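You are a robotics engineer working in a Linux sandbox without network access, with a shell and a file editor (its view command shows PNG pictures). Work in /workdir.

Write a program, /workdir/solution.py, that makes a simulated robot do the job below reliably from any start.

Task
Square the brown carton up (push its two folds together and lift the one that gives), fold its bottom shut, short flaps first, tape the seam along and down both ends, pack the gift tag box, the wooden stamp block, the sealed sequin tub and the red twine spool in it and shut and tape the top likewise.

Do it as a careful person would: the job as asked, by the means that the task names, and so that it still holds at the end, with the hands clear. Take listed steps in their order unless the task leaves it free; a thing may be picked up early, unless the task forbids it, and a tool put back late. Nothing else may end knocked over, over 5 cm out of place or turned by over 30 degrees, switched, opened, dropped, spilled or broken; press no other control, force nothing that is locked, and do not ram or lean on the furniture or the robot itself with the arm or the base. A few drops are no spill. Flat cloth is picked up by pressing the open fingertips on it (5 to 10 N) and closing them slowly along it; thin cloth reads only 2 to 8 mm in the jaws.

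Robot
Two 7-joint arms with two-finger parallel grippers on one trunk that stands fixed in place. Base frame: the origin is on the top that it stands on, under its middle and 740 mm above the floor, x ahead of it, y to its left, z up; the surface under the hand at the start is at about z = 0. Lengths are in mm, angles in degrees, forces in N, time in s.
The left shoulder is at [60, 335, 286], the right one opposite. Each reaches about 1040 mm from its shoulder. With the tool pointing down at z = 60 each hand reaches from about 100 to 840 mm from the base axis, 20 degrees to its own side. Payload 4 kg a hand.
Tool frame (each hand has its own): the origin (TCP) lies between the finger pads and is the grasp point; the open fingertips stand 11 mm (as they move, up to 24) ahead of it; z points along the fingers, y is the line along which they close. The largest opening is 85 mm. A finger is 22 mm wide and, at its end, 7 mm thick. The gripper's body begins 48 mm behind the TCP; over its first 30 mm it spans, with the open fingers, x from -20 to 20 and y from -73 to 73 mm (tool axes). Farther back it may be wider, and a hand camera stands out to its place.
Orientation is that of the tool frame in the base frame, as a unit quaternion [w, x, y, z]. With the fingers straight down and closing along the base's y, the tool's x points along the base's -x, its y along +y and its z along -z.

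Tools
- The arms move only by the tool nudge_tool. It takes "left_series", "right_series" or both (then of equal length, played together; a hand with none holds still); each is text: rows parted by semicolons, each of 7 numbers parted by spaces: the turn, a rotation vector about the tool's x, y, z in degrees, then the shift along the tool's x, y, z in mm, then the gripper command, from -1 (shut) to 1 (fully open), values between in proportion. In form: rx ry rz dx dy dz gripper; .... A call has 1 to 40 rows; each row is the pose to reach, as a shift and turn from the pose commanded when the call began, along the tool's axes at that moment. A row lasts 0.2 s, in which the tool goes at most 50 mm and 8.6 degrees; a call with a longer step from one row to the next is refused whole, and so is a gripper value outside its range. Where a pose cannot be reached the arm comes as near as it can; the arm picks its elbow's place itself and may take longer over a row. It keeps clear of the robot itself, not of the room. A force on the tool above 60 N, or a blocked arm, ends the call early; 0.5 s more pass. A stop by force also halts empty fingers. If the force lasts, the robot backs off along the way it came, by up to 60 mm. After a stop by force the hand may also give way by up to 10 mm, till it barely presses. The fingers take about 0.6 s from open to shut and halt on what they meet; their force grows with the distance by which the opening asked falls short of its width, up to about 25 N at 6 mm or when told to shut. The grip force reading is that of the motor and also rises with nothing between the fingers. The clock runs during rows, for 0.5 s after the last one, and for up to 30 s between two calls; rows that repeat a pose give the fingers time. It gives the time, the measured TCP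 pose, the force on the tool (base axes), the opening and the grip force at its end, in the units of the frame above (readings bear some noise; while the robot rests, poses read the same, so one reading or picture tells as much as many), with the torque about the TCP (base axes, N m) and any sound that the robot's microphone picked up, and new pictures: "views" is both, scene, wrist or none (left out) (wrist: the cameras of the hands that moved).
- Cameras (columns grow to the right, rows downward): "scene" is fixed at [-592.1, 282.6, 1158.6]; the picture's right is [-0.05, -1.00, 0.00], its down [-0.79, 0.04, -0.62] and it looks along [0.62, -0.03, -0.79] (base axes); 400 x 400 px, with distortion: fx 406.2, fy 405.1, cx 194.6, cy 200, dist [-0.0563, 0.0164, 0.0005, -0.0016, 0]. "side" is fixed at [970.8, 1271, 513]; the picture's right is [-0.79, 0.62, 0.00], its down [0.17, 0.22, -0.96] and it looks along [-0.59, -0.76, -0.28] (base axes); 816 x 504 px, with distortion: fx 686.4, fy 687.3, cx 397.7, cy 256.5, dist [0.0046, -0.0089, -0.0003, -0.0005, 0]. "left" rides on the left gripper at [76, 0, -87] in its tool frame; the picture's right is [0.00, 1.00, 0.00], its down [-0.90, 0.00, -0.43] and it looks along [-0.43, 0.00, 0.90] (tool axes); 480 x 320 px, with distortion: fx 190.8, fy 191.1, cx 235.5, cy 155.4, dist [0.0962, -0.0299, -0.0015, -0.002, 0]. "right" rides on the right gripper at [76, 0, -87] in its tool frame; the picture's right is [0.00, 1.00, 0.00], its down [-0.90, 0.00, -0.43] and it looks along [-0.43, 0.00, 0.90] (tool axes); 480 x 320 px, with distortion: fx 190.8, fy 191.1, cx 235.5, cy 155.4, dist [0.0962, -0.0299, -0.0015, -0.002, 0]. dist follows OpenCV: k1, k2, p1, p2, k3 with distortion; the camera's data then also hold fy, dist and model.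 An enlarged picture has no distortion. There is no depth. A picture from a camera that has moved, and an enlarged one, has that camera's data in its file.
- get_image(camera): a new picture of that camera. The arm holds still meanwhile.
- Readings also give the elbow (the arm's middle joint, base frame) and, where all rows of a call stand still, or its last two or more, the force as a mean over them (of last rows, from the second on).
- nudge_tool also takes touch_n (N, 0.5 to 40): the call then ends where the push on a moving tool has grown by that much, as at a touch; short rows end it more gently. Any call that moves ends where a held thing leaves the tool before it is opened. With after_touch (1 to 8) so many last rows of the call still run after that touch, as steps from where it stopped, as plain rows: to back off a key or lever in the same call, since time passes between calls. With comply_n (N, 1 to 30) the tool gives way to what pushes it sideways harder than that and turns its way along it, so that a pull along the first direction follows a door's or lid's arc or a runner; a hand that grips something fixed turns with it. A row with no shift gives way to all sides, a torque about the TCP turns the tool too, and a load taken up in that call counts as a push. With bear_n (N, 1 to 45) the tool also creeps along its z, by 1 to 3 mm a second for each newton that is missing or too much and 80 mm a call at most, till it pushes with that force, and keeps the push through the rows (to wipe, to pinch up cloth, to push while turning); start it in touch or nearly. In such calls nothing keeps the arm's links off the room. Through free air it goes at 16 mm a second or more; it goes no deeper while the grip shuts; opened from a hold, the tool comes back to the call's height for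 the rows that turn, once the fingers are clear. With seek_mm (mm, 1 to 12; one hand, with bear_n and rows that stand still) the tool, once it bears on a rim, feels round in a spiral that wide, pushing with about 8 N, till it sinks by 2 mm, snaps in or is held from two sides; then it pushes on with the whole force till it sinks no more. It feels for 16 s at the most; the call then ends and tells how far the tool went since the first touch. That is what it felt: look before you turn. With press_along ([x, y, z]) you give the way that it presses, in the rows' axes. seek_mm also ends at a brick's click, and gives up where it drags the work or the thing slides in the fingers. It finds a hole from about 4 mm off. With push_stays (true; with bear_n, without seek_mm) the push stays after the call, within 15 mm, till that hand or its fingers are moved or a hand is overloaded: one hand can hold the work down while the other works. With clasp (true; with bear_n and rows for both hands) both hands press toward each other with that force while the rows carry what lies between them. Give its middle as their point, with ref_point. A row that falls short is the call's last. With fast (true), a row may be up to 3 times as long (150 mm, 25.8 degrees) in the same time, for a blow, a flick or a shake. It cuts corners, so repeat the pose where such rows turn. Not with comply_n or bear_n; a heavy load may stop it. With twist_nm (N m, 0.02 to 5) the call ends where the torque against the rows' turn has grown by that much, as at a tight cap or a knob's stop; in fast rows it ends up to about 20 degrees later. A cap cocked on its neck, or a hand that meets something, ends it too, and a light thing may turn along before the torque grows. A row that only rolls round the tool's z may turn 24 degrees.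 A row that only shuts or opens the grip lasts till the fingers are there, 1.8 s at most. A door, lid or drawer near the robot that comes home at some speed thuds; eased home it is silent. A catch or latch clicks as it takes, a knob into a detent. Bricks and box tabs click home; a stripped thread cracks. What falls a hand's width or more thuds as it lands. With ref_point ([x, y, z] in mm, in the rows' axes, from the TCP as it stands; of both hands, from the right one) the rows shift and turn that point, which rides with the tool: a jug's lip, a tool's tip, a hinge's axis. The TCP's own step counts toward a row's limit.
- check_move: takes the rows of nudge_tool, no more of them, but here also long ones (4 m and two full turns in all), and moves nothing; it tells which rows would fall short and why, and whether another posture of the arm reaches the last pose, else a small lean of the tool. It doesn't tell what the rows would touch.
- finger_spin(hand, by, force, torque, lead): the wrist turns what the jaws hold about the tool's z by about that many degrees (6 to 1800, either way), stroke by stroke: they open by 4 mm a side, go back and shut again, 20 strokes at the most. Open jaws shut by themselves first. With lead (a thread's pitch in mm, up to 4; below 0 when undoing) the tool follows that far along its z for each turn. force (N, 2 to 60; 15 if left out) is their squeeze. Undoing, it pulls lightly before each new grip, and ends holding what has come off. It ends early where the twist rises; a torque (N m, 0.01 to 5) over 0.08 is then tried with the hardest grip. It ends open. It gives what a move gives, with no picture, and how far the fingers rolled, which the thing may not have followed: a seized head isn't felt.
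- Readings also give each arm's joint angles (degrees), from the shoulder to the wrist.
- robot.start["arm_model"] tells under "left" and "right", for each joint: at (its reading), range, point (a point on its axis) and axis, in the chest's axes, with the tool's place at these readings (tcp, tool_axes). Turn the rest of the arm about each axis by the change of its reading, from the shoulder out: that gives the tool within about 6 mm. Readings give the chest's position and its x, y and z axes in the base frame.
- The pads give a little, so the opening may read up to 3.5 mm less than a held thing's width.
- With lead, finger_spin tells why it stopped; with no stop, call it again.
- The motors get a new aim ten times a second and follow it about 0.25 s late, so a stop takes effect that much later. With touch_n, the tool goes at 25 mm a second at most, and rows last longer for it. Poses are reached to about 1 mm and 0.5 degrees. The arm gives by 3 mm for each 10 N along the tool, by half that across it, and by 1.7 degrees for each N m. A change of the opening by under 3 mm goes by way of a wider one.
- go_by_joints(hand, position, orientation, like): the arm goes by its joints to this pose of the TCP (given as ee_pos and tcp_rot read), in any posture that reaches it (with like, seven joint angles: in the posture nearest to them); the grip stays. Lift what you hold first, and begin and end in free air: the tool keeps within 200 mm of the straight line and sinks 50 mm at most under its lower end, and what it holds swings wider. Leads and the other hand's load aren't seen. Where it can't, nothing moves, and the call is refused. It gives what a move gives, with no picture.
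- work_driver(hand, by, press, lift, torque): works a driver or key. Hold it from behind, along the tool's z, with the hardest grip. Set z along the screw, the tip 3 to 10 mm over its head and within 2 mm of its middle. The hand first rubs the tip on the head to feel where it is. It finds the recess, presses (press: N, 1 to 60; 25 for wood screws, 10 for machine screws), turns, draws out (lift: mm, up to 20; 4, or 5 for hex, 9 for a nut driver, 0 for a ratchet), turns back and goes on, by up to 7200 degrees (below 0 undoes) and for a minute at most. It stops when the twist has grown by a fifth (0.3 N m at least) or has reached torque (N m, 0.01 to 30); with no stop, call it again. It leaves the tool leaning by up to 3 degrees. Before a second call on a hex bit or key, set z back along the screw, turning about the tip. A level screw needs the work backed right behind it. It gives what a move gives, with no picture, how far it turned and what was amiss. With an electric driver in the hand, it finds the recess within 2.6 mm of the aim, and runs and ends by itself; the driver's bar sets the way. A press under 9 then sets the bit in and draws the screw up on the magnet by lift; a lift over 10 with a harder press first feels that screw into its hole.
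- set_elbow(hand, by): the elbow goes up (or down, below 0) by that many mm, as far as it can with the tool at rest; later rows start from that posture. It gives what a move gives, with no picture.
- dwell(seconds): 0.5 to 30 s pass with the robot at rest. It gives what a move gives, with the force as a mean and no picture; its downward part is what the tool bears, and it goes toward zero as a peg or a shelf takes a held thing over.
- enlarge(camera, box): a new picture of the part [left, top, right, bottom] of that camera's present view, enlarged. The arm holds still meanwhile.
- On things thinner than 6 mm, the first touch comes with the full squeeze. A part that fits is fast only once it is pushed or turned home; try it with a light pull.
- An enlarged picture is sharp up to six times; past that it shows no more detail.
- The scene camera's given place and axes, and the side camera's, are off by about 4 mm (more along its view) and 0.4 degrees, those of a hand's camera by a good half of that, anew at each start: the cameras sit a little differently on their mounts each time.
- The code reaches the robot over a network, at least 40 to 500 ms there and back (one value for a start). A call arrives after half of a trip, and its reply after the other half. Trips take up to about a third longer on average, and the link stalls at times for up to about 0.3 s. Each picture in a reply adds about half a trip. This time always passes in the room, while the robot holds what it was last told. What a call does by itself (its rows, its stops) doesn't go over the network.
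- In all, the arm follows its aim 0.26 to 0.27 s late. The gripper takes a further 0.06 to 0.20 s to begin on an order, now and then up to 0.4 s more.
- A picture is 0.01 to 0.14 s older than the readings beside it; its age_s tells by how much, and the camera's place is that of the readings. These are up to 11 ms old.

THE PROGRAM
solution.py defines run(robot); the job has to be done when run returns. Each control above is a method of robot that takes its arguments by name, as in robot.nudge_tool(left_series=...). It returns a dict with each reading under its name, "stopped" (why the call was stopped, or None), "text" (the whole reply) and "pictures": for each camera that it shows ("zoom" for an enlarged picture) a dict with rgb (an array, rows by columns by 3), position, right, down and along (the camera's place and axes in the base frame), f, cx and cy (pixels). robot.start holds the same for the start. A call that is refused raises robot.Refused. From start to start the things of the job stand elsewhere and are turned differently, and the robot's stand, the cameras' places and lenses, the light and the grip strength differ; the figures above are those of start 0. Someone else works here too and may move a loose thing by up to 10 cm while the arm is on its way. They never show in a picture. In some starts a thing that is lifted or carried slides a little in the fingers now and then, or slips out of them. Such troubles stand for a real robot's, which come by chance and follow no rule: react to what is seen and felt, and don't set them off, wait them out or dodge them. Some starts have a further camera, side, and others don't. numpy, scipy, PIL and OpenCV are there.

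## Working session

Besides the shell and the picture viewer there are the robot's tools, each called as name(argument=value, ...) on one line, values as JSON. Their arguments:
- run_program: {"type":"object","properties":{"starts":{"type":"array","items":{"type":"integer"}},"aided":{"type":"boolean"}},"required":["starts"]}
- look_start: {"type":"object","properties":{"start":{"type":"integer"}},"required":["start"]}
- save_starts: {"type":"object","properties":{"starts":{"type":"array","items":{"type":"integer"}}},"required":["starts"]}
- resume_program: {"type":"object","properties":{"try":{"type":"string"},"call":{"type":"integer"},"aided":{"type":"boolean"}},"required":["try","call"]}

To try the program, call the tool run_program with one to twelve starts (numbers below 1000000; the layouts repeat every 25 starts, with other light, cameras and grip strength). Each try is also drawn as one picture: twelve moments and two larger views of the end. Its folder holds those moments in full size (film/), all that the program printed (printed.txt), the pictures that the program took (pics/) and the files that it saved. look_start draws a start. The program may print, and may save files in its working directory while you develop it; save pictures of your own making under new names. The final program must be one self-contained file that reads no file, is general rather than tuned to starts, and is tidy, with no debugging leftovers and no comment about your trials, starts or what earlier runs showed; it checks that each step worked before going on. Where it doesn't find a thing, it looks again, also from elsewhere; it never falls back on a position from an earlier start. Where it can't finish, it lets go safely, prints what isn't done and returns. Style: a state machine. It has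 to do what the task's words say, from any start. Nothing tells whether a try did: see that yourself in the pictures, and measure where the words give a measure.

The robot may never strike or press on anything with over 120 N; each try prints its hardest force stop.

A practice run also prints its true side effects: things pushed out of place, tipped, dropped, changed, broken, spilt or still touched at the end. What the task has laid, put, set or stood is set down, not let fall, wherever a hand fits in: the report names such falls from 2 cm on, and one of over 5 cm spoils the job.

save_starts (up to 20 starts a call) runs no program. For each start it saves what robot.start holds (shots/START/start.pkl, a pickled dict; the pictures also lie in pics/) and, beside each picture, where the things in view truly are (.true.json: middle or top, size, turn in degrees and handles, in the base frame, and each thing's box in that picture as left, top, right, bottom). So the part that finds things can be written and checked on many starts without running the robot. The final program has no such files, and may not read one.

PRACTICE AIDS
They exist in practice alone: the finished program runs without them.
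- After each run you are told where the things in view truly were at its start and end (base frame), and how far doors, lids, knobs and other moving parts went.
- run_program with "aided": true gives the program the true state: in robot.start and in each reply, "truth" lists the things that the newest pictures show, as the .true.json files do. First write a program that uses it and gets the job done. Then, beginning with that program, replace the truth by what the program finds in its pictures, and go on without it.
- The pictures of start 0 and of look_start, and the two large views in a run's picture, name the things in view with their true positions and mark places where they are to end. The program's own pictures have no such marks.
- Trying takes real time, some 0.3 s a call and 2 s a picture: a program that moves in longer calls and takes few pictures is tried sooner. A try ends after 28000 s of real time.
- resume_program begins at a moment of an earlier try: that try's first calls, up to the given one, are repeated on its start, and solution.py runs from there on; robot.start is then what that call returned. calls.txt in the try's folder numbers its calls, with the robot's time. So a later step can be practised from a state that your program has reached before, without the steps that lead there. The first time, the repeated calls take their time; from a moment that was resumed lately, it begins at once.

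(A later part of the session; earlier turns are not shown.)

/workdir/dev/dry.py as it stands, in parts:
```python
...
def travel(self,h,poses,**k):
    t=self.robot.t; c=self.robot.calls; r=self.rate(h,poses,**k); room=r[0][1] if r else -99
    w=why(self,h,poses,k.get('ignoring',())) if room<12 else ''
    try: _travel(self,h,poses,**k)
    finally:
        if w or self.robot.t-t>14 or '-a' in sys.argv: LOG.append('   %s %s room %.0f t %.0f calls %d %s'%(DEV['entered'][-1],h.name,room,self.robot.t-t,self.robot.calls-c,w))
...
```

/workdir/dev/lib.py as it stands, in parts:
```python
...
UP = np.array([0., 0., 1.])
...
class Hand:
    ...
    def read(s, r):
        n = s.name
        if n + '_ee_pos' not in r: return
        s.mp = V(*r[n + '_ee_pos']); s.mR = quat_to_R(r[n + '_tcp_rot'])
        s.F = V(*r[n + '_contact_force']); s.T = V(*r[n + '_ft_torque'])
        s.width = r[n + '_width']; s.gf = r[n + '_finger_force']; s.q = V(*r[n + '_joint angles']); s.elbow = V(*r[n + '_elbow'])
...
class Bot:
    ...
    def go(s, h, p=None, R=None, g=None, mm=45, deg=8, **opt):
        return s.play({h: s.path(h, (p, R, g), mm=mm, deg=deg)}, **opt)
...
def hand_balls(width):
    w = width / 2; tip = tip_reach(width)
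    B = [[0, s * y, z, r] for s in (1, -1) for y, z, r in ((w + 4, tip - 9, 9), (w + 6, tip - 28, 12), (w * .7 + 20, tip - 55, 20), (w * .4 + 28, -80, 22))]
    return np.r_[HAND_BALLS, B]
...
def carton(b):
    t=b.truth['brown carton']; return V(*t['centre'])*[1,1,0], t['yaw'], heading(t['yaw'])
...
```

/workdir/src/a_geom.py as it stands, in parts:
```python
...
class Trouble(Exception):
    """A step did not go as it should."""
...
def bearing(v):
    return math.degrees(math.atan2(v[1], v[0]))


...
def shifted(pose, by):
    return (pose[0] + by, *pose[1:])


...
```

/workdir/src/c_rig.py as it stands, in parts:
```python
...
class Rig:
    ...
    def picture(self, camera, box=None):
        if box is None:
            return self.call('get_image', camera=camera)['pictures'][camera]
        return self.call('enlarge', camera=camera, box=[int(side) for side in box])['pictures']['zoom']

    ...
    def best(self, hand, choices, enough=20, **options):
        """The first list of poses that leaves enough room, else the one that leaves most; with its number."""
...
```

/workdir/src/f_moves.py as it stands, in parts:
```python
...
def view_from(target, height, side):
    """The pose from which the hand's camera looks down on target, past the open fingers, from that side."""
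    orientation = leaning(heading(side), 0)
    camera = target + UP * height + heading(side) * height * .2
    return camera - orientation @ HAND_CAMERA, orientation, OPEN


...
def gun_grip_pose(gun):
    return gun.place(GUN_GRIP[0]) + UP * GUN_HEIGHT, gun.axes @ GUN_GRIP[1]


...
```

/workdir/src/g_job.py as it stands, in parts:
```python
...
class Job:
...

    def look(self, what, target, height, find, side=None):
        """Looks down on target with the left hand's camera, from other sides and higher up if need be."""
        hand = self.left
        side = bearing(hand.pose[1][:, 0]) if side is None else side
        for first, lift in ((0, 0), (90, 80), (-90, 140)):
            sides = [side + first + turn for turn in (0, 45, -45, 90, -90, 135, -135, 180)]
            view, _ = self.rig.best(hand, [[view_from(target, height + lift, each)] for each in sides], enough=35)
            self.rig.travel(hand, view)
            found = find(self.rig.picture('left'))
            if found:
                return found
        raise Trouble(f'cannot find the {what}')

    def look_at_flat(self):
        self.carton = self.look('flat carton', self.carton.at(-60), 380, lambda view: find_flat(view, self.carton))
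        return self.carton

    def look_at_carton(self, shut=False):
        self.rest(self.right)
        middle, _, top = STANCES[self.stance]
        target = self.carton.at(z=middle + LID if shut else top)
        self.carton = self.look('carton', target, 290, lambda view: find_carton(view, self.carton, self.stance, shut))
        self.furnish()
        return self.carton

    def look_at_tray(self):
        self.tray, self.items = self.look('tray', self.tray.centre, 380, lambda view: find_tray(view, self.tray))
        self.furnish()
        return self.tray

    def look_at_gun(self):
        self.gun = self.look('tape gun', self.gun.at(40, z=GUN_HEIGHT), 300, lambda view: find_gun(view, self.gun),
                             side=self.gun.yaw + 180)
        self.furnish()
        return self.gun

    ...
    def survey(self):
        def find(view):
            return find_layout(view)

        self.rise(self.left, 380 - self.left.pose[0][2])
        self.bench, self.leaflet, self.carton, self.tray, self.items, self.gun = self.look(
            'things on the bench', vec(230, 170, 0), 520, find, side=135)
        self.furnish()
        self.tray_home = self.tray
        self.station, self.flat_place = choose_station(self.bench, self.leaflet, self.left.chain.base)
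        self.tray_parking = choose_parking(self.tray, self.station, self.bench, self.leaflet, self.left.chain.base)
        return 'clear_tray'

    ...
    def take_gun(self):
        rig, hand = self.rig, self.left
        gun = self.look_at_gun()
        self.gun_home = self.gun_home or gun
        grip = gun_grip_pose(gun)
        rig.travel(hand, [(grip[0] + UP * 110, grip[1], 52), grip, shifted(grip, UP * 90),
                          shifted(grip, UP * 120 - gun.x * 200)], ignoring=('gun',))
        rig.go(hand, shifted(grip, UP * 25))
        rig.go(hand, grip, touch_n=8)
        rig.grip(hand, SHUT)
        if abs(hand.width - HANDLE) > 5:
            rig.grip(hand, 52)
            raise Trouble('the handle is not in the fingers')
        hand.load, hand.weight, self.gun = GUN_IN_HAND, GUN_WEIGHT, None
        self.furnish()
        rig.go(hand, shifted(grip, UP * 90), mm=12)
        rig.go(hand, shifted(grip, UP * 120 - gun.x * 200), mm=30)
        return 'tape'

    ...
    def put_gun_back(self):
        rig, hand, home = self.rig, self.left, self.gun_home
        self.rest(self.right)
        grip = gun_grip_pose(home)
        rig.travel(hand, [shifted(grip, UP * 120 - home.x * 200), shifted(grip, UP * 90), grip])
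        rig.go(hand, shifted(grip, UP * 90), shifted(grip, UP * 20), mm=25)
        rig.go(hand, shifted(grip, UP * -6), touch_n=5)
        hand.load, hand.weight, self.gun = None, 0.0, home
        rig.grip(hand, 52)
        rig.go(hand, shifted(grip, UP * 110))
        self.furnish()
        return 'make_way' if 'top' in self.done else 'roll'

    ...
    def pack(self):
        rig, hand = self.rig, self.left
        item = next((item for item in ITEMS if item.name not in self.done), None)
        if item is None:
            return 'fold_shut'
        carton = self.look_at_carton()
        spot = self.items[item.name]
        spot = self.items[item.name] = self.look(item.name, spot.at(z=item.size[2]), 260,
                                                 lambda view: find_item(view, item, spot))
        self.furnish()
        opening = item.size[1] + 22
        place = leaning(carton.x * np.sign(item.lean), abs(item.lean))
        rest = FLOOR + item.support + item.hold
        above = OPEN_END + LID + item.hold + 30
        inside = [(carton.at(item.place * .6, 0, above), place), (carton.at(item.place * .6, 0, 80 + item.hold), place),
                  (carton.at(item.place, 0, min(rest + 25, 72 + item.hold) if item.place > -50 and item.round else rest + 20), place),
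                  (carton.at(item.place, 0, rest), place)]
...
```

```bash
cd /workdir; python3 - <<'EOF'
s=open('src/g_job.py').read()
a=s.index('    def look(self'); b=s.index('    def look_at_flat')
s=s[:a]+'''    def look(self, what, views, find):
        """Looks for a thing with the left hand's camera. Each of the views is a choice of poses; all are tried."""
        for poses in views:
            view, _ = self.rig.best(self.left, [[pose] for pose in poses], enough=30)
            self.rig.travel(self.left, view)
            found = find(self.rig.picture('left'))
            if found:
                return found
        raise Trouble(f'cannot find the {what}')

    def views_of(self, target, height, side=None):
        """Views down on target: first from the side that the camera is on, then from others and from higher up."""
        side = bearing(self.left.pose[1][:, 0]) if side is None else side
        return [[view_from(target, height + lift, side + first + turn) for turn in (0, 45, -45, 90, -90, 135, -135, 180)]
                for first, lift in ((0, 0), (90, 80), (-90, 140))]

'''+s[b:]
s=s.replace("self.look('flat carton', self.carton.at(-60), 380, lambda view: find_flat(view, self.carton))","self.look('flat carton', self.views_of(self.carton.at(-60), 380),\n                                lambda view: find_flat(view, self.carton))")
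s=s.replace("self.look('carton', target, 290, lambda view: find_carton(view, self.carton, self.stance, shut))","self.look('carton', self.views_of(target, 290),\n                                lambda view: find_carton(view, self.carton, self.stance, shut))")
s=s.replace("self.look('tray', self.tray.centre, 380, lambda view: find_tray(view, self.tray))","self.look('tray', self.views_of(self.tray.centre, 380),\n                                          lambda view: find_tray(view, self.tray))")
s=s.replace("""        self.gun = self.look('tape gun', self.gun.at(40, z=GUN_HEIGHT), 300, lambda view: find_gun(view, self.gun),
                             side=self.gun.yaw + 180)
""","""        grip = (*gun_grip_pose(self.gun), 52)
        views = [[shifted(grip, UP * height - self.gun.x * back) for back in (30, 70, 110)] for height in (190, 270)]
        self.gun = self.look('tape gun', views, lambda view: find_gun(view, self.gun))
""")
s=s.replace("""        def find(view):
            return find_layout(view)

""","").replace("'things on the bench', vec(230, 170, 0), 520, find, side=135)","'things on the bench', self.views_of(vec(230, 170, 0), 520, side=135), find_layout)")
s=s.replace("""self.look(item.name, spot.at(z=item.size[2]), 260,
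""","""self.look(item.name, self.views_of(spot.at(z=item.size[2]), 260),
""")
s=s.replace("""grip, shifted(grip, UP * 90),
                          shifted(grip, UP * 120 - gun.x * 200)], ignoring=('gun',))""","""grip, shifted(grip, UP * 160)], ignoring=('gun',))""")
s=s.replace("""        rig.go(hand, shifted(grip, UP * 90), mm=12)
        rig.go(hand, shifted(grip, UP * 120 - gun.x * 200), mm=30)
""","""        rig.go(hand, shifted(grip, UP * 160), mm=15)
""")
s=s.replace("""        rig.travel(hand, [shifted(grip, UP * 120 - home.x * 200), shifted(grip, UP * 90), grip])
        rig.go(hand, shifted(grip, UP * 90), shifted(grip, UP * 20), mm=25)
""","""        rig.travel(hand, [shifted(grip, UP * 160), grip], shape=hand_balls(HANDLE))
        rig.go(hand, shifted(grip, UP * 20), mm=25)
""")
open('src/g_job.py','w').write(s)
EOF
(python3 dev/dry.py 13 0 1 2 3 4 5 7 8 10 > /tmp/d1.txt 2>&1 &  python3 dev/dry.py 11 12 14 15 16 18 19 22 24  > /tmp/d2.txt 2>&1; wait); cat /tmp/d1.txt /tmp/d2.txt | cut -c1-200 | awk '/^[0-9]/ || NF>8' | head -90
```

```text
13 cpu 30 flat [416.7  -1. ] 45.0 tray shift 60 ['== over at call 355, t 775']
   pack left room 10 t 10 calls 2 11 joint 4 step 22/23 [ -87   85 -116  121   87  108   98]
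0 cpu 30 flat [416.8  19.2] 45.0 tray shift 182 ['== over at call 348, t 759']
   square_up right room 9 t 15 calls 8 9 bracket ball 31 step 3/12 [ -60  -26 -133  113  -20   41 -108]
   pack left room 10 t 11 calls 6 11 joint 4 step 21/22 [ -82   81 -113  121   86  108   78]
1 cpu 18 flat [436.8 -24.9] 53.0 tray shift 251 ['pack: the left hand cannot get there', "Given up. Done: ['bottom']", '== over at call 197, t 435']
2 cpu 24 flat [436.6 -20.8] 53.0 tray shift 176 ['short by 20 mm and 0 degrees left[-10.  44.  60.  89. -60. 121. -77.]', 'tape: a pose is out of reach', "Given up. Done: ['bottom', 'gift tag box', 'w
   pack left room 10 t 14 calls 6 11 joint 4 step 21/22 [ -30   80 -103   91   95  100  101]
   hold_seam right room 8 t 5 calls 1 8 leaflet ball 23 step 8/9 [-100  -46 -137   71  -55   54 -127]
3 cpu 24 flat [416.8  -0.9] 45.0 tray shift 329 ['tape: no free way for the left arm', "Given up. Done: ['bottom', 'gift tag box', 'wooden stamp block', 'sealed sequin tub', 'red twine spool']", '== o
   pack left room 10 t 9 calls 2 11 joint 4 step 20/21 [-19  70 -84  75  74 104  18]
4 cpu 27 flat [416.6  19.1] 45.0 tray shift 150 ['tape: no free way for the left arm', "Given up. Done: ['bottom', 'gift tag box', 'wooden stamp block', 'sealed sequin tub', 'red twine spool']", '== o
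   square_up right room 9 t 15 calls 8 9 bracket ball 31 step 3/12 [ -60  -26 -134  113  -20   41 -108]
   pack left room 11 t 6 calls 2 11 joint 4 step 26/27 [-47  60 -66  76  41  85 -59]
   hold_seam right room -4 t 5 calls 2 -4 leaflet ball 26 step 8/9 [-106  -43 -149   71  -44   49 -132]
5 cpu 26 flat [416.8  19. ] 45.0 tray shift 353 ['short by 20 mm and 0 degrees left[ -9.  45.  62.  89. -60. 122. -76.]', 'tape: a pose is out of reach', "Given up. Done: ['bottom', 'gift tag box', 'w
   square_up right room 9 t 15 calls 8 9 bracket ball 31 step 3/12 [ -60  -26 -133  113  -20   41 -108]
   pack left room -13 t 11 calls 3 -9 joint 1 step 8/25 [-170  -74  -96   36  -91  101  -85]
   hold_seam right room -4 t 5 calls 2 -4 leaflet ball 26 step 8/9 [-106  -43 -149   71  -44   49 -132]
7 cpu 37 flat [416.8  -0.9] 45.0 tray shift 408 ['== over at call 372, t 830']
   pack left room 11 t 8 calls 2 11 joint 4 step 21/22 [-13  71 -81  65  71 105  10]
8 cpu 33 flat [436.8  23.2] 45.0 tray shift 390 ['== over at call 367, t 805']
   pack left room -21 t 18 calls 5 2 leaflet ball 34 step 6/22 [ -22   93 -121   98   95  108  158]
   fold_shut right room 12 t 8 calls 4 12 leaflet ball 23 step 2/22 [-115  -28 -153   91  -40   53 -111]
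   hold_seam right room -10 t 4 calls 1 -10 leaflet ball 23 step 8/9 [-107  -42 -152   71  -42   48 -133]
10 cpu 28 flat [416.7  27.2] 45.0 tray shift 0 ['== over at call 308, t 693']
   square_up right room 6 t 5 calls 2 6 bracket ball 31 step 3/12 [ -87  -20 -169  115    4   37 -130]
   pack left room 10 t 12 calls 3 11 joint 4 step 20/21 [ -57   81 -109  111   90  104   91]
   hold_seam right room 9 t 6 calls 2 9 leaflet ball 26 step 8/9 [-100  -46 -137   71  -55   54 -127]
11 cpu 28 flat [416.7  15. ] 45.0 tray shift 95 ['== over at call 344, t 746']
   square_up right room 11 t 15 calls 8 11 bracket ball 31 step 3/12 [ -60  -26 -134  113  -20   41 -109]
   pack left room 11 t 6 calls 2 11 joint 4 step 26/27 [-23  65 -61  54  40  92 -54]
12 cpu 11 flat [416.8  -1.1] 45.0 tray shift 276 ['short by 20 mm and 0 degrees left[  1.  31.  70.  92. -56. 121. -79.]', 'tape: a pose is out of reach', 'Given up. Done: []', '== over at call 139, t
14 cpu 31 flat [416.7  -9. ] 49.0 tray shift 60 ['== over at call 343, t 743']
   pack left room 11 t 4 calls 1 11 joint 4 step 26/27 [-49  60 -67  77  43  87 -50]
   hold_seam right room 12 t 6 calls 2 12 leaflet ball 23 step 8/9 [-100  -46 -137   71  -55   54 -127]
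15 cpu 28 flat [416.8  -0.8] 45.0 tray shift 135 ['== over at call 363, t 761']
   pack left room 11 t 6 calls 2 11 joint 4 step 26/27 [-57  58 -67  82  41  84 -54]
16 cpu 28 flat [436.6  19.1] 45.0 tray shift 304 ['== over at call 363, t 780']
   pack left room -3 t 13 calls 8 -0 joint 1 step 8/25 [-170  -73  -95   45  -90  101  -82]
   pack left room 9 t 4 calls 2 19 joint 4 step 19/20 [-39  74 -98 102  88  93  98]
   hold_seam right room -6 t 5 calls 2 -6 leaflet ball 26 step 8/9 [-106  -43 -149   71  -44   49 -132]
18 cpu 31 flat [416.7  27. ] 45.0 tray shift 346 ['== over at call 351, t 766']
   square_up right room 6 t 15 calls 8 6 bracket ball 31 step 3/12 [ -87  -20 -169  115    4   38 -130]
   pack left room 11 t 8 calls 2 11 joint 4 step 22/23 [-10  68 -69  53  58 102 -11]
19 cpu 31 flat [416.8  -1.2] 45.0 tray shift 316 ['== over at call 352, t 776']
   pack left room 11 t 7 calls 2 11 joint 4 step 23/24 [-12  69 -70  50  53 101 -34]
22 cpu 25 flat [416.8  23.1] 49.0 tray shift 105 ['hold_seam: no free way for the right arm', "Given up. Done: ['bottom', 'gift tag box', 'wooden stamp block', 'sealed sequin tub', 'red twine spool']"
   square_up right room 8 t 3 calls 1 8 bracket ball 31 step 3/12 [ -89  -18 -168  117    2   36 -123]
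   hold_seam right room -0 t 6 calls 2 0 leaflet ball 23 step 8/9 [-107  -39 -151   63  -37   58 -140]
   pack left room 10 t 10 calls 2 11 joint 4 step 20/21 [-61  72 -98 109  84  96  75]
   hold_seam right room -20 t 0 calls 0 -20 leaflet ball 26 step 8/9 [-107  -42 -153   71  -41   48 -134]
24 cpu 28 flat [416.7  11. ] 45.0 tray shift 291 ['short by 20 mm and 0 degrees left[-18.  53.  52.  78. -63. 125. -83.]', 'tape: a pose is out of reach', "Given up. Done: ['bottom', 'gift tag box', '
   pack left room 11 t 9 calls 2 11 joint 4 step 20/21 [-24  69 -85  83  78 100  37]
```

```bash
cd /workdir; ls; wc -l src/*.py dev/*.py
```

```text
__pycache__
dev
pics
runs
shots
solution.py
src
start0
   160 src/a_geom.py
   173 src/b_arm.py
   197 src/c_rig.py
    68 src/d_things.py
   117 src/f_moves.py
   496 src/g_job.py
    16 dev/build.py
    38 dev/dry.py
    16 dev/e1.py
    24 dev/e2.py
    11 dev/e3.py
    18 dev/geo.py
     9 dev/hex.py
     1 dev/hex_start.py
    17 dev/layouts.py
   360 dev/lib.py
   127 dev/lib0.py
   184 dev/lib1.py
    49 dev/lib2.py
    40 dev/mock.py
    14 dev/mont.py
    56 dev/off.py
   106 dev/overlay.py
     6 dev/t.py
    10 dev/tab.py
    30 dev/x1.py
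    25 dev/x2.py
    17 dev/x3.py
  2385 total
```

```bash
cd /workdir; cat src/a_geom.py src/b_arm.py
```

```text
"""Squares a flat carton up, shuts and tapes its bottom, packs four things in it and shuts and tapes its top.

The job is a state machine (class Job). Each state looks first, acts, checks what came of it and names the
next state. Lengths are in mm, angles in degrees, forces in N; places are in the robot's base frame.
"""
import itertools
import math
import re

import cv2
import numpy as np
from scipy.spatial.transform import Rotation


class Trouble(Exception):
    """A step did not go as it should."""


class Dropped(Trouble):
    """The thing that a hand carried has left it."""


# ---------------------------------------------------------------------------------------------- geometry

UP = np.array([0.0, 0.0, 1.0])
norm = np.linalg.norm


def vec(*values):
    return np.array(values, float)


def unit(v):
    return np.asarray(v, float) / norm(v)


def sin(degrees):
    return math.sin(math.radians(degrees))


def cos(degrees):
    return math.cos(math.radians(degrees))


def wrap(degrees, period=360):
    return (degrees + period / 2) % period - period / 2


def heading(degrees):
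    return vec(cos(degrees), sin(degrees), 0)


def bearing(v):
    return math.degrees(math.atan2(v[1], v[0]))


def rot(axis, degrees):
    return Rotation.from_rotvec(unit(axis) * degrees, degrees=True).as_matrix()


def turn_between(a, b):
    """The rotation vector, in a's axes, that takes orientation a to b."""
    return Rotation.from_matrix(a.T @ b).as_rotvec(degrees=True)


def axes(z, x):
    """The orientation with this z axis whose x axis is nearest to x."""
    z = unit(z)
    x = unit(x - z * (x @ z))
    return np.column_stack([x, np.cross(z, x), z])


def leaning(toward, angle, camera=None):
    """Fingers down, the hand leaning toward a level direction, its camera on that side or on the one given."""
    return axes(-UP * cos(angle) - toward * sin(angle), toward if camera is None else camera)


def step_count(a, b, mm, deg):
    return max(1, math.ceil(max(norm(b[0] - a[0]) / mm, norm(turn_between(a[1], b[1])) / deg)))


def steps(a, b, count):
    """So many even steps from pose a, which is left out, to pose b."""
    turn = turn_between(a[1], b[1])
    return [(a[0] + (b[0] - a[0]) * t, a[1] @ Rotation.from_rotvec(turn * t, degrees=True).as_matrix())
            for t in np.arange(1, count + 1) / count]


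def sweep(first, last, step=6):
    return np.linspace(first, last, int(abs(last - first) / step) + 2)


def shifted(pose, by):
    return (pose[0] + by, *pose[1:])


class Spot:
    """A place on the bench with a heading; x points along the heading and y to its left."""

    def __init__(self, centre, yaw):
        self.centre = vec(centre[0], centre[1], 0)
        self.yaw = float(yaw)
        self.x, self.y = heading(yaw), heading(yaw + 90)
        self.axes = np.column_stack([self.x, self.y, UP])

    def at(self, x=0.0, y=0.0, z=0.0):
        return self.centre + self.x * x + self.y * y + UP * z

    def place(self, points):
        return self.centre + np.asarray(points, float) @ self.axes.T

    def local(self, points):
        return (points - self.centre) @ self.axes

    def moved(self, x=0.0, y=0.0, turn=0.0):
        return Spot(self.at(x, y), self.yaw + turn)

    def near(self, other, mm, deg=360):
        return norm(self.centre - other.centre) <= mm and abs(wrap(self.yaw - other.yaw)) <= deg

    def block(self, xs, ys, zs, name):
        middle = self.at(np.mean(xs), np.mean(ys), np.mean(zs))
        return Block(middle, vec(np.ptp(xs), np.ptp(ys), np.ptp(zs)) / 2, self.axes, name)


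class Block:
    def __init__(self, centre, half, orientation, name):
        self.centre, self.half, self.orientation, self.name = centre, half, orientation, name

    def distance(self, points):
        beyond = np.abs((points - self.centre) @ self.orientation) - self.half
        return norm(np.maximum(beyond, 0), axis=-1) + np.minimum(beyond.max(-1), 0)


class Rod:
    def __init__(self, a, b, radius, name):
        self.a, self.span, self.radius, self.name = vec(*a), vec(*b) - a, radius, name

    def distance(self, points):
        offset = points - self.a
        along = np.clip(offset @ self.span / (self.span @ self.span), 0, 1)
        return norm(offset - along[..., None] * self.span, axis=-1) - self.radius


class Balls:
    def __init__(self, centres, radii, name):
        self.centres, self.radii, self.name = centres, radii, name

    def distance(self, points):
        square = (points ** 2).sum(-1)[..., None] - 2 * points @ self.centres.T + (self.centres ** 2).sum(-1)
        return (np.sqrt(np.maximum(square, 0)) - self.radii).min(-1)


def outline(xs, ys, z=0.0, step=12):
    """Points along the sides of a level rectangle."""
    corners = vec([xs[0], ys[0], z], [xs[1], ys[0], z], [xs[1], ys[1], z], [xs[0], ys[1], z])
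    return np.concatenate([np.linspace(a, b, int(norm(b - a) / step) + 1, endpoint=False)
                           for a, b in zip(corners, np.roll(corners, -1, 0))])


# ---------------------------------------------------------------------------------------------- the robot's shape

# Balls that wrap an arm: from joint, to joint, share of the way, axis of the offset, offset, radius.
ARM_BALLS = [(1, 3, 0, 1, 32, 52), (1, 3, 0, 1, -32, 52), (1, 3, .2, 1, 22, 46), (1, 3, .2, 1, -22, 46),
             (1, 3, .38, 1, 0, 50), (1, 3, .52, 1, 0, 46), (1, 3, .66, 1, 0, 50), (1, 3, .82, 3, 20, 44),
             (1, 3, .82, 3, -20, 44), (1, 3, 1, 3, 30, 50), (1, 3, 1, 3, -30, 50), (3, 5, .25, 3, 18, 42),
             (3, 5, .25, 3, -18, 42), (3, 5, .45, 3, 0, 42), (3, 5, .62, 3, 0, 40), (3, 5, .8, 5, 0, 50),
             (3, 5, 1, 5, 27, 42), (3, 5, 1, 5, -27, 42), (5, 6, .35, 5, 0, 52), (5, 6, .7, 5, 0, 40)]
ARM_MIX = np.array([np.eye(7)[a] * (1 - t) + np.eye(7)[b] * t for a, b, t, _, _, _ in ARM_BALLS])
ARM_SIDE = np.array([np.eye(7)[axis] * offset for _, _, _, axis, offset, _ in ARM_BALLS])
ARM_RADII = vec(*[ball[5] for ball in ARM_BALLS])
# Balls that wrap a hand without its fingers: x, y, z in the tool frame, radius.
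HAND_BALLS = vec([0, 0, -140, 42], [0, 0, -100, 40], [0, 0, -70, 24], [76, 0, -92, 24], [45, 0, -110, 18],
                 [-42, 0, -100, 22], [58, 30, -160, 22], [58, -30, -160, 22])
HAND_CAMERA = vec(76, 0, -87)
OPEN, SHUT = 85.0, 0.0
TRUNK = [Rod([-12, 0, 110], [-159, 0, 729], 24, 'mast'), Rod([-159, 0, 760], [-120, 0, 870], 75, 'head'),
         Block(vec(-15, 0, 105), vec(92, 28, 20), np.eye(3), 'bracket'), Rod([0, 0, 0], [0, 0, 50], 48, 'foot')]


def tip_reach(opening):
    """How far the fingertips stand ahead of the TCP."""
    return 24 - 13 * (opening / OPEN) ** 2


def hand_balls(opening):
    half, tip = opening / 2, tip_reach(opening)
    finger = [(half + 4, tip - 9, 9), (half + 6, tip - 28, 12), (half * .7 + 20, tip - 55, 20), (half * .4 + 28, -80, 22)]
    return np.r_[HAND_BALLS, [[0, side * y, z, radius] for side in (1, -1) for y, z, radius in finger]]


def fingertips_at(point, orientation, opening=SHUT, normal=None):
    """The pose with the middle of the fingertips at point, or with their edge on the plane through it."""
    position = point - orientation[:, 2] * tip_reach(opening)
    if normal is not None:
        across = np.abs(normal @ orientation)
        position = position + normal * (across[0] * 11 + across[1] * (opening / 2 + 7))
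    return position, orientation, opening


class Chain:
    """The kinematics of one arm. Its methods take a batch of postures."""

    def __init__(self, start, name):
        model, chest = start['arm_model'][name], vec(*start['chest position'])
        self.zero, self.limits = vec(*model['at']), vec(*model['range'])
        self.points, self.tcp = vec(*model['point']) + chest, vec(*model['tcp']) + chest
        self.axes = np.array([unit(axis) for axis in model['axis']])
        self.tool = Rotation.from_matrix(vec(*model['tool_axes']).T).as_matrix()
        self.cross = np.array([np.cross(np.eye(3), axis) for axis in self.axes])
        self.base = self.points[0] * [1, 1, 0]
        self.pedestal = Rod(self.base, self.base + UP * 230, 52, 'pedestal')

    def forward(self, q):
        """The tool's position and orientation, and the joints' points and axes."""
        angle = np.radians(np.atleast_2d(q) - self.zero)[..., None, None]
        turns = np.eye(3) + np.sin(angle) * self.cross + (1 - np.cos(angle)) * (self.cross @ self.cross)
        count = len(turns)
        turn, shift = np.broadcast_to(np.eye(3), (count, 3, 3)), np.zeros((count, 3))
        points, joint_axes = np.empty((count, 7, 3)), np.empty((count, 7, 3))
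        for i in range(7):
            points[:, i], joint_axes[:, i] = turn @ self.points[i] + shift, turn @ self.axes[i]
            turn = turn @ turns[:, i]
            shift = points[:, i] - turn @ self.points[i]
        return turn @ self.tcp + shift, turn @ self.tool, points, joint_axes

    def follow(self, pose, q, rounds):
        """The postures that reach the pose with the least change, as rows do, and whether each got there."""
        q = np.atleast_2d(q).copy()
        for _ in range(rounds):
            position, orientation, points, joint_axes = self.forward(q)
            turn = Rotation.from_matrix(pose[1] @ orientation.transpose(0, 2, 1)).as_rotvec()
            error = np.c_[(pose[0] - position) / 300, turn]
            there = np.abs(error).max(1) < 3e-3
            if there.all():
                break
            rates = np.concatenate([np.cross(joint_axes, position[:, None] - points) / 300, joint_axes], 2)
            weights = np.linalg.solve(rates.transpose(0, 2, 1) @ rates + 1e-3 * np.eye(6), error[..., None])
            change = np.degrees(rates @ weights)[..., 0]
            q += change * 30 / np.maximum(np.abs(change).max(1, keepdims=True), 30)
        return q, there

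    def slack(self, q):
        return np.minimum(q - self.limits[:, 0], self.limits[:, 1] - q).min(-1)

    def postures(self, pose):
        """A spread of postures that reach the pose."""
        def mirrored(q, i):
            other = q.copy()
            other[:, i:i + 3] = q[:, i:i + 3] * [1, -1, 1] + [180, 0, 180]
            return other

        seeds = np.random.default_rng(0).uniform(*self.limits.T, (48, 7)) * .8
        q, there = self.follow(pose, seeds, 22)
        q = q[there]
        q = np.where(q[:, 3:4] < 0, mirrored(q, 2), q)
        q = np.r_[q, mirrored(q, 0)]
        q = wrap(np.r_[q, mirrored(q, 4)])
        q = q[self.slack(q) > 2]
        return self.follow(pose, q, 4)[0] if len(q) else q

    def balls(self, q, tool):
        position, orientation, points, joint_axes = self.forward(q)
        hand = tool[:, :3] @ orientation.transpose(0, 2, 1) + position[:, None]
        return np.concatenate([ARM_MIX @ points + ARM_SIDE @ joint_axes, hand], 1), np.r_[ARM_RADII, tool[:, 3]]

    def gaps(self, q, tool, obstacles):
        """For each obstacle, and last for the arm itself, the gap to each ball in each posture."""
        centres, radii = self.balls(q, tool)
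        gaps = [obstacle.distance(centres) - radii + 1e3 * (np.arange(len(radii)) < 2) for obstacle in obstacles]
        own = np.full(centres.shape[:2], 1e3)
        own[:, 15:] = self.pedestal.distance(centres[:, 15:]) - radii[15:]
        to_upper_arm = (norm(centres[:, 18:, None] - centres[:, None, :7], axis=-1) - radii[:7]).min(-1)
        own[:, 18:] = np.minimum(own[:, 18:], to_upper_arm - radii[18:])
        return np.array(gaps + [own])

    def clearance(self, q, tool, obstacles):
        return self.gaps(q, tool, obstacles).min((0, 2))


def joint_path(first, last, free, limits, rng):
    """Postures joined by free straight moves that lead from first to last, or None."""
    def free_share(a, b):
        count = int(np.abs(b - a).max() / 3) + 1
        shares = np.arange(1, count + 1) / count
        good = free(a + (b - a) * shares[:, None])
        return 1.0 if good.all() else max(0.0, shares[good.argmin()] - 2 / count)

    def grow(tree, toward, most):
        nearest = int(norm(np.array([node for node, _ in tree]) - toward, axis=1).argmin())
        node = tree[nearest][0]
        toward = node + (toward - node) * min(1, most / max(norm(toward - node), 1e-9))
        share = free_share(node, toward)
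        if share > 0:
            tree.append((node + (toward - node) * share, nearest))
        return share

    def back_to_root(tree):
        index, nodes = len(tree) - 1, []
        while index >= 0:
            node, index = tree[index]
            nodes.append(node)
        return nodes

    def shortened(path):
        for _ in range(60):
            i, j = sorted(rng.choice(len(path) - 1, 2, replace=False))
            a, b = (path[k] + (path[k + 1] - path[k]) * rng.uniform() for k in (i, j))
            if rng.uniform() < .5:
                if free_share(a, b) == 1:
                    path = path[:i + 1] + [a, b] + path[j + 1:]
            else:
                middle = path[j] / 2 + (path[j - 1] + path[j + 1]) / 4
                if free_share(path[j - 1], middle) == 1 and free_share(middle, path[j + 1]) == 1:
                    path[j] = middle
        kept = [0]
        while kept[-1] < len(path) - 1:
            i = kept[-1]
            kept.append(next(j for j in range(len(path) - 1, i, -1) if j == i + 1 or free_share(path[i], path[j]) == 1))
        return [path[i] for i in kept]

    if free_share(first, last) == 1:
        return [first, last]
    trees = [(first, -1)], [(last, -1)]
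    for attempt in range(400):
        near_line = np.clip(first + (last - first) * rng.uniform() + rng.normal(0, 30, 7), *limits.T)
        sample = rng.uniform(*limits.T) if attempt % 8 < 2 else near_line
        one, other = trees[attempt % 2], trees[1 - attempt % 2]
        if grow(one, sample, 60) > 0 and grow(other, one[-1][0], 1e3) == 1:
            return shortened(back_to_root(trees[0])[::-1] + back_to_root(trees[1])[1:])
    return None
```

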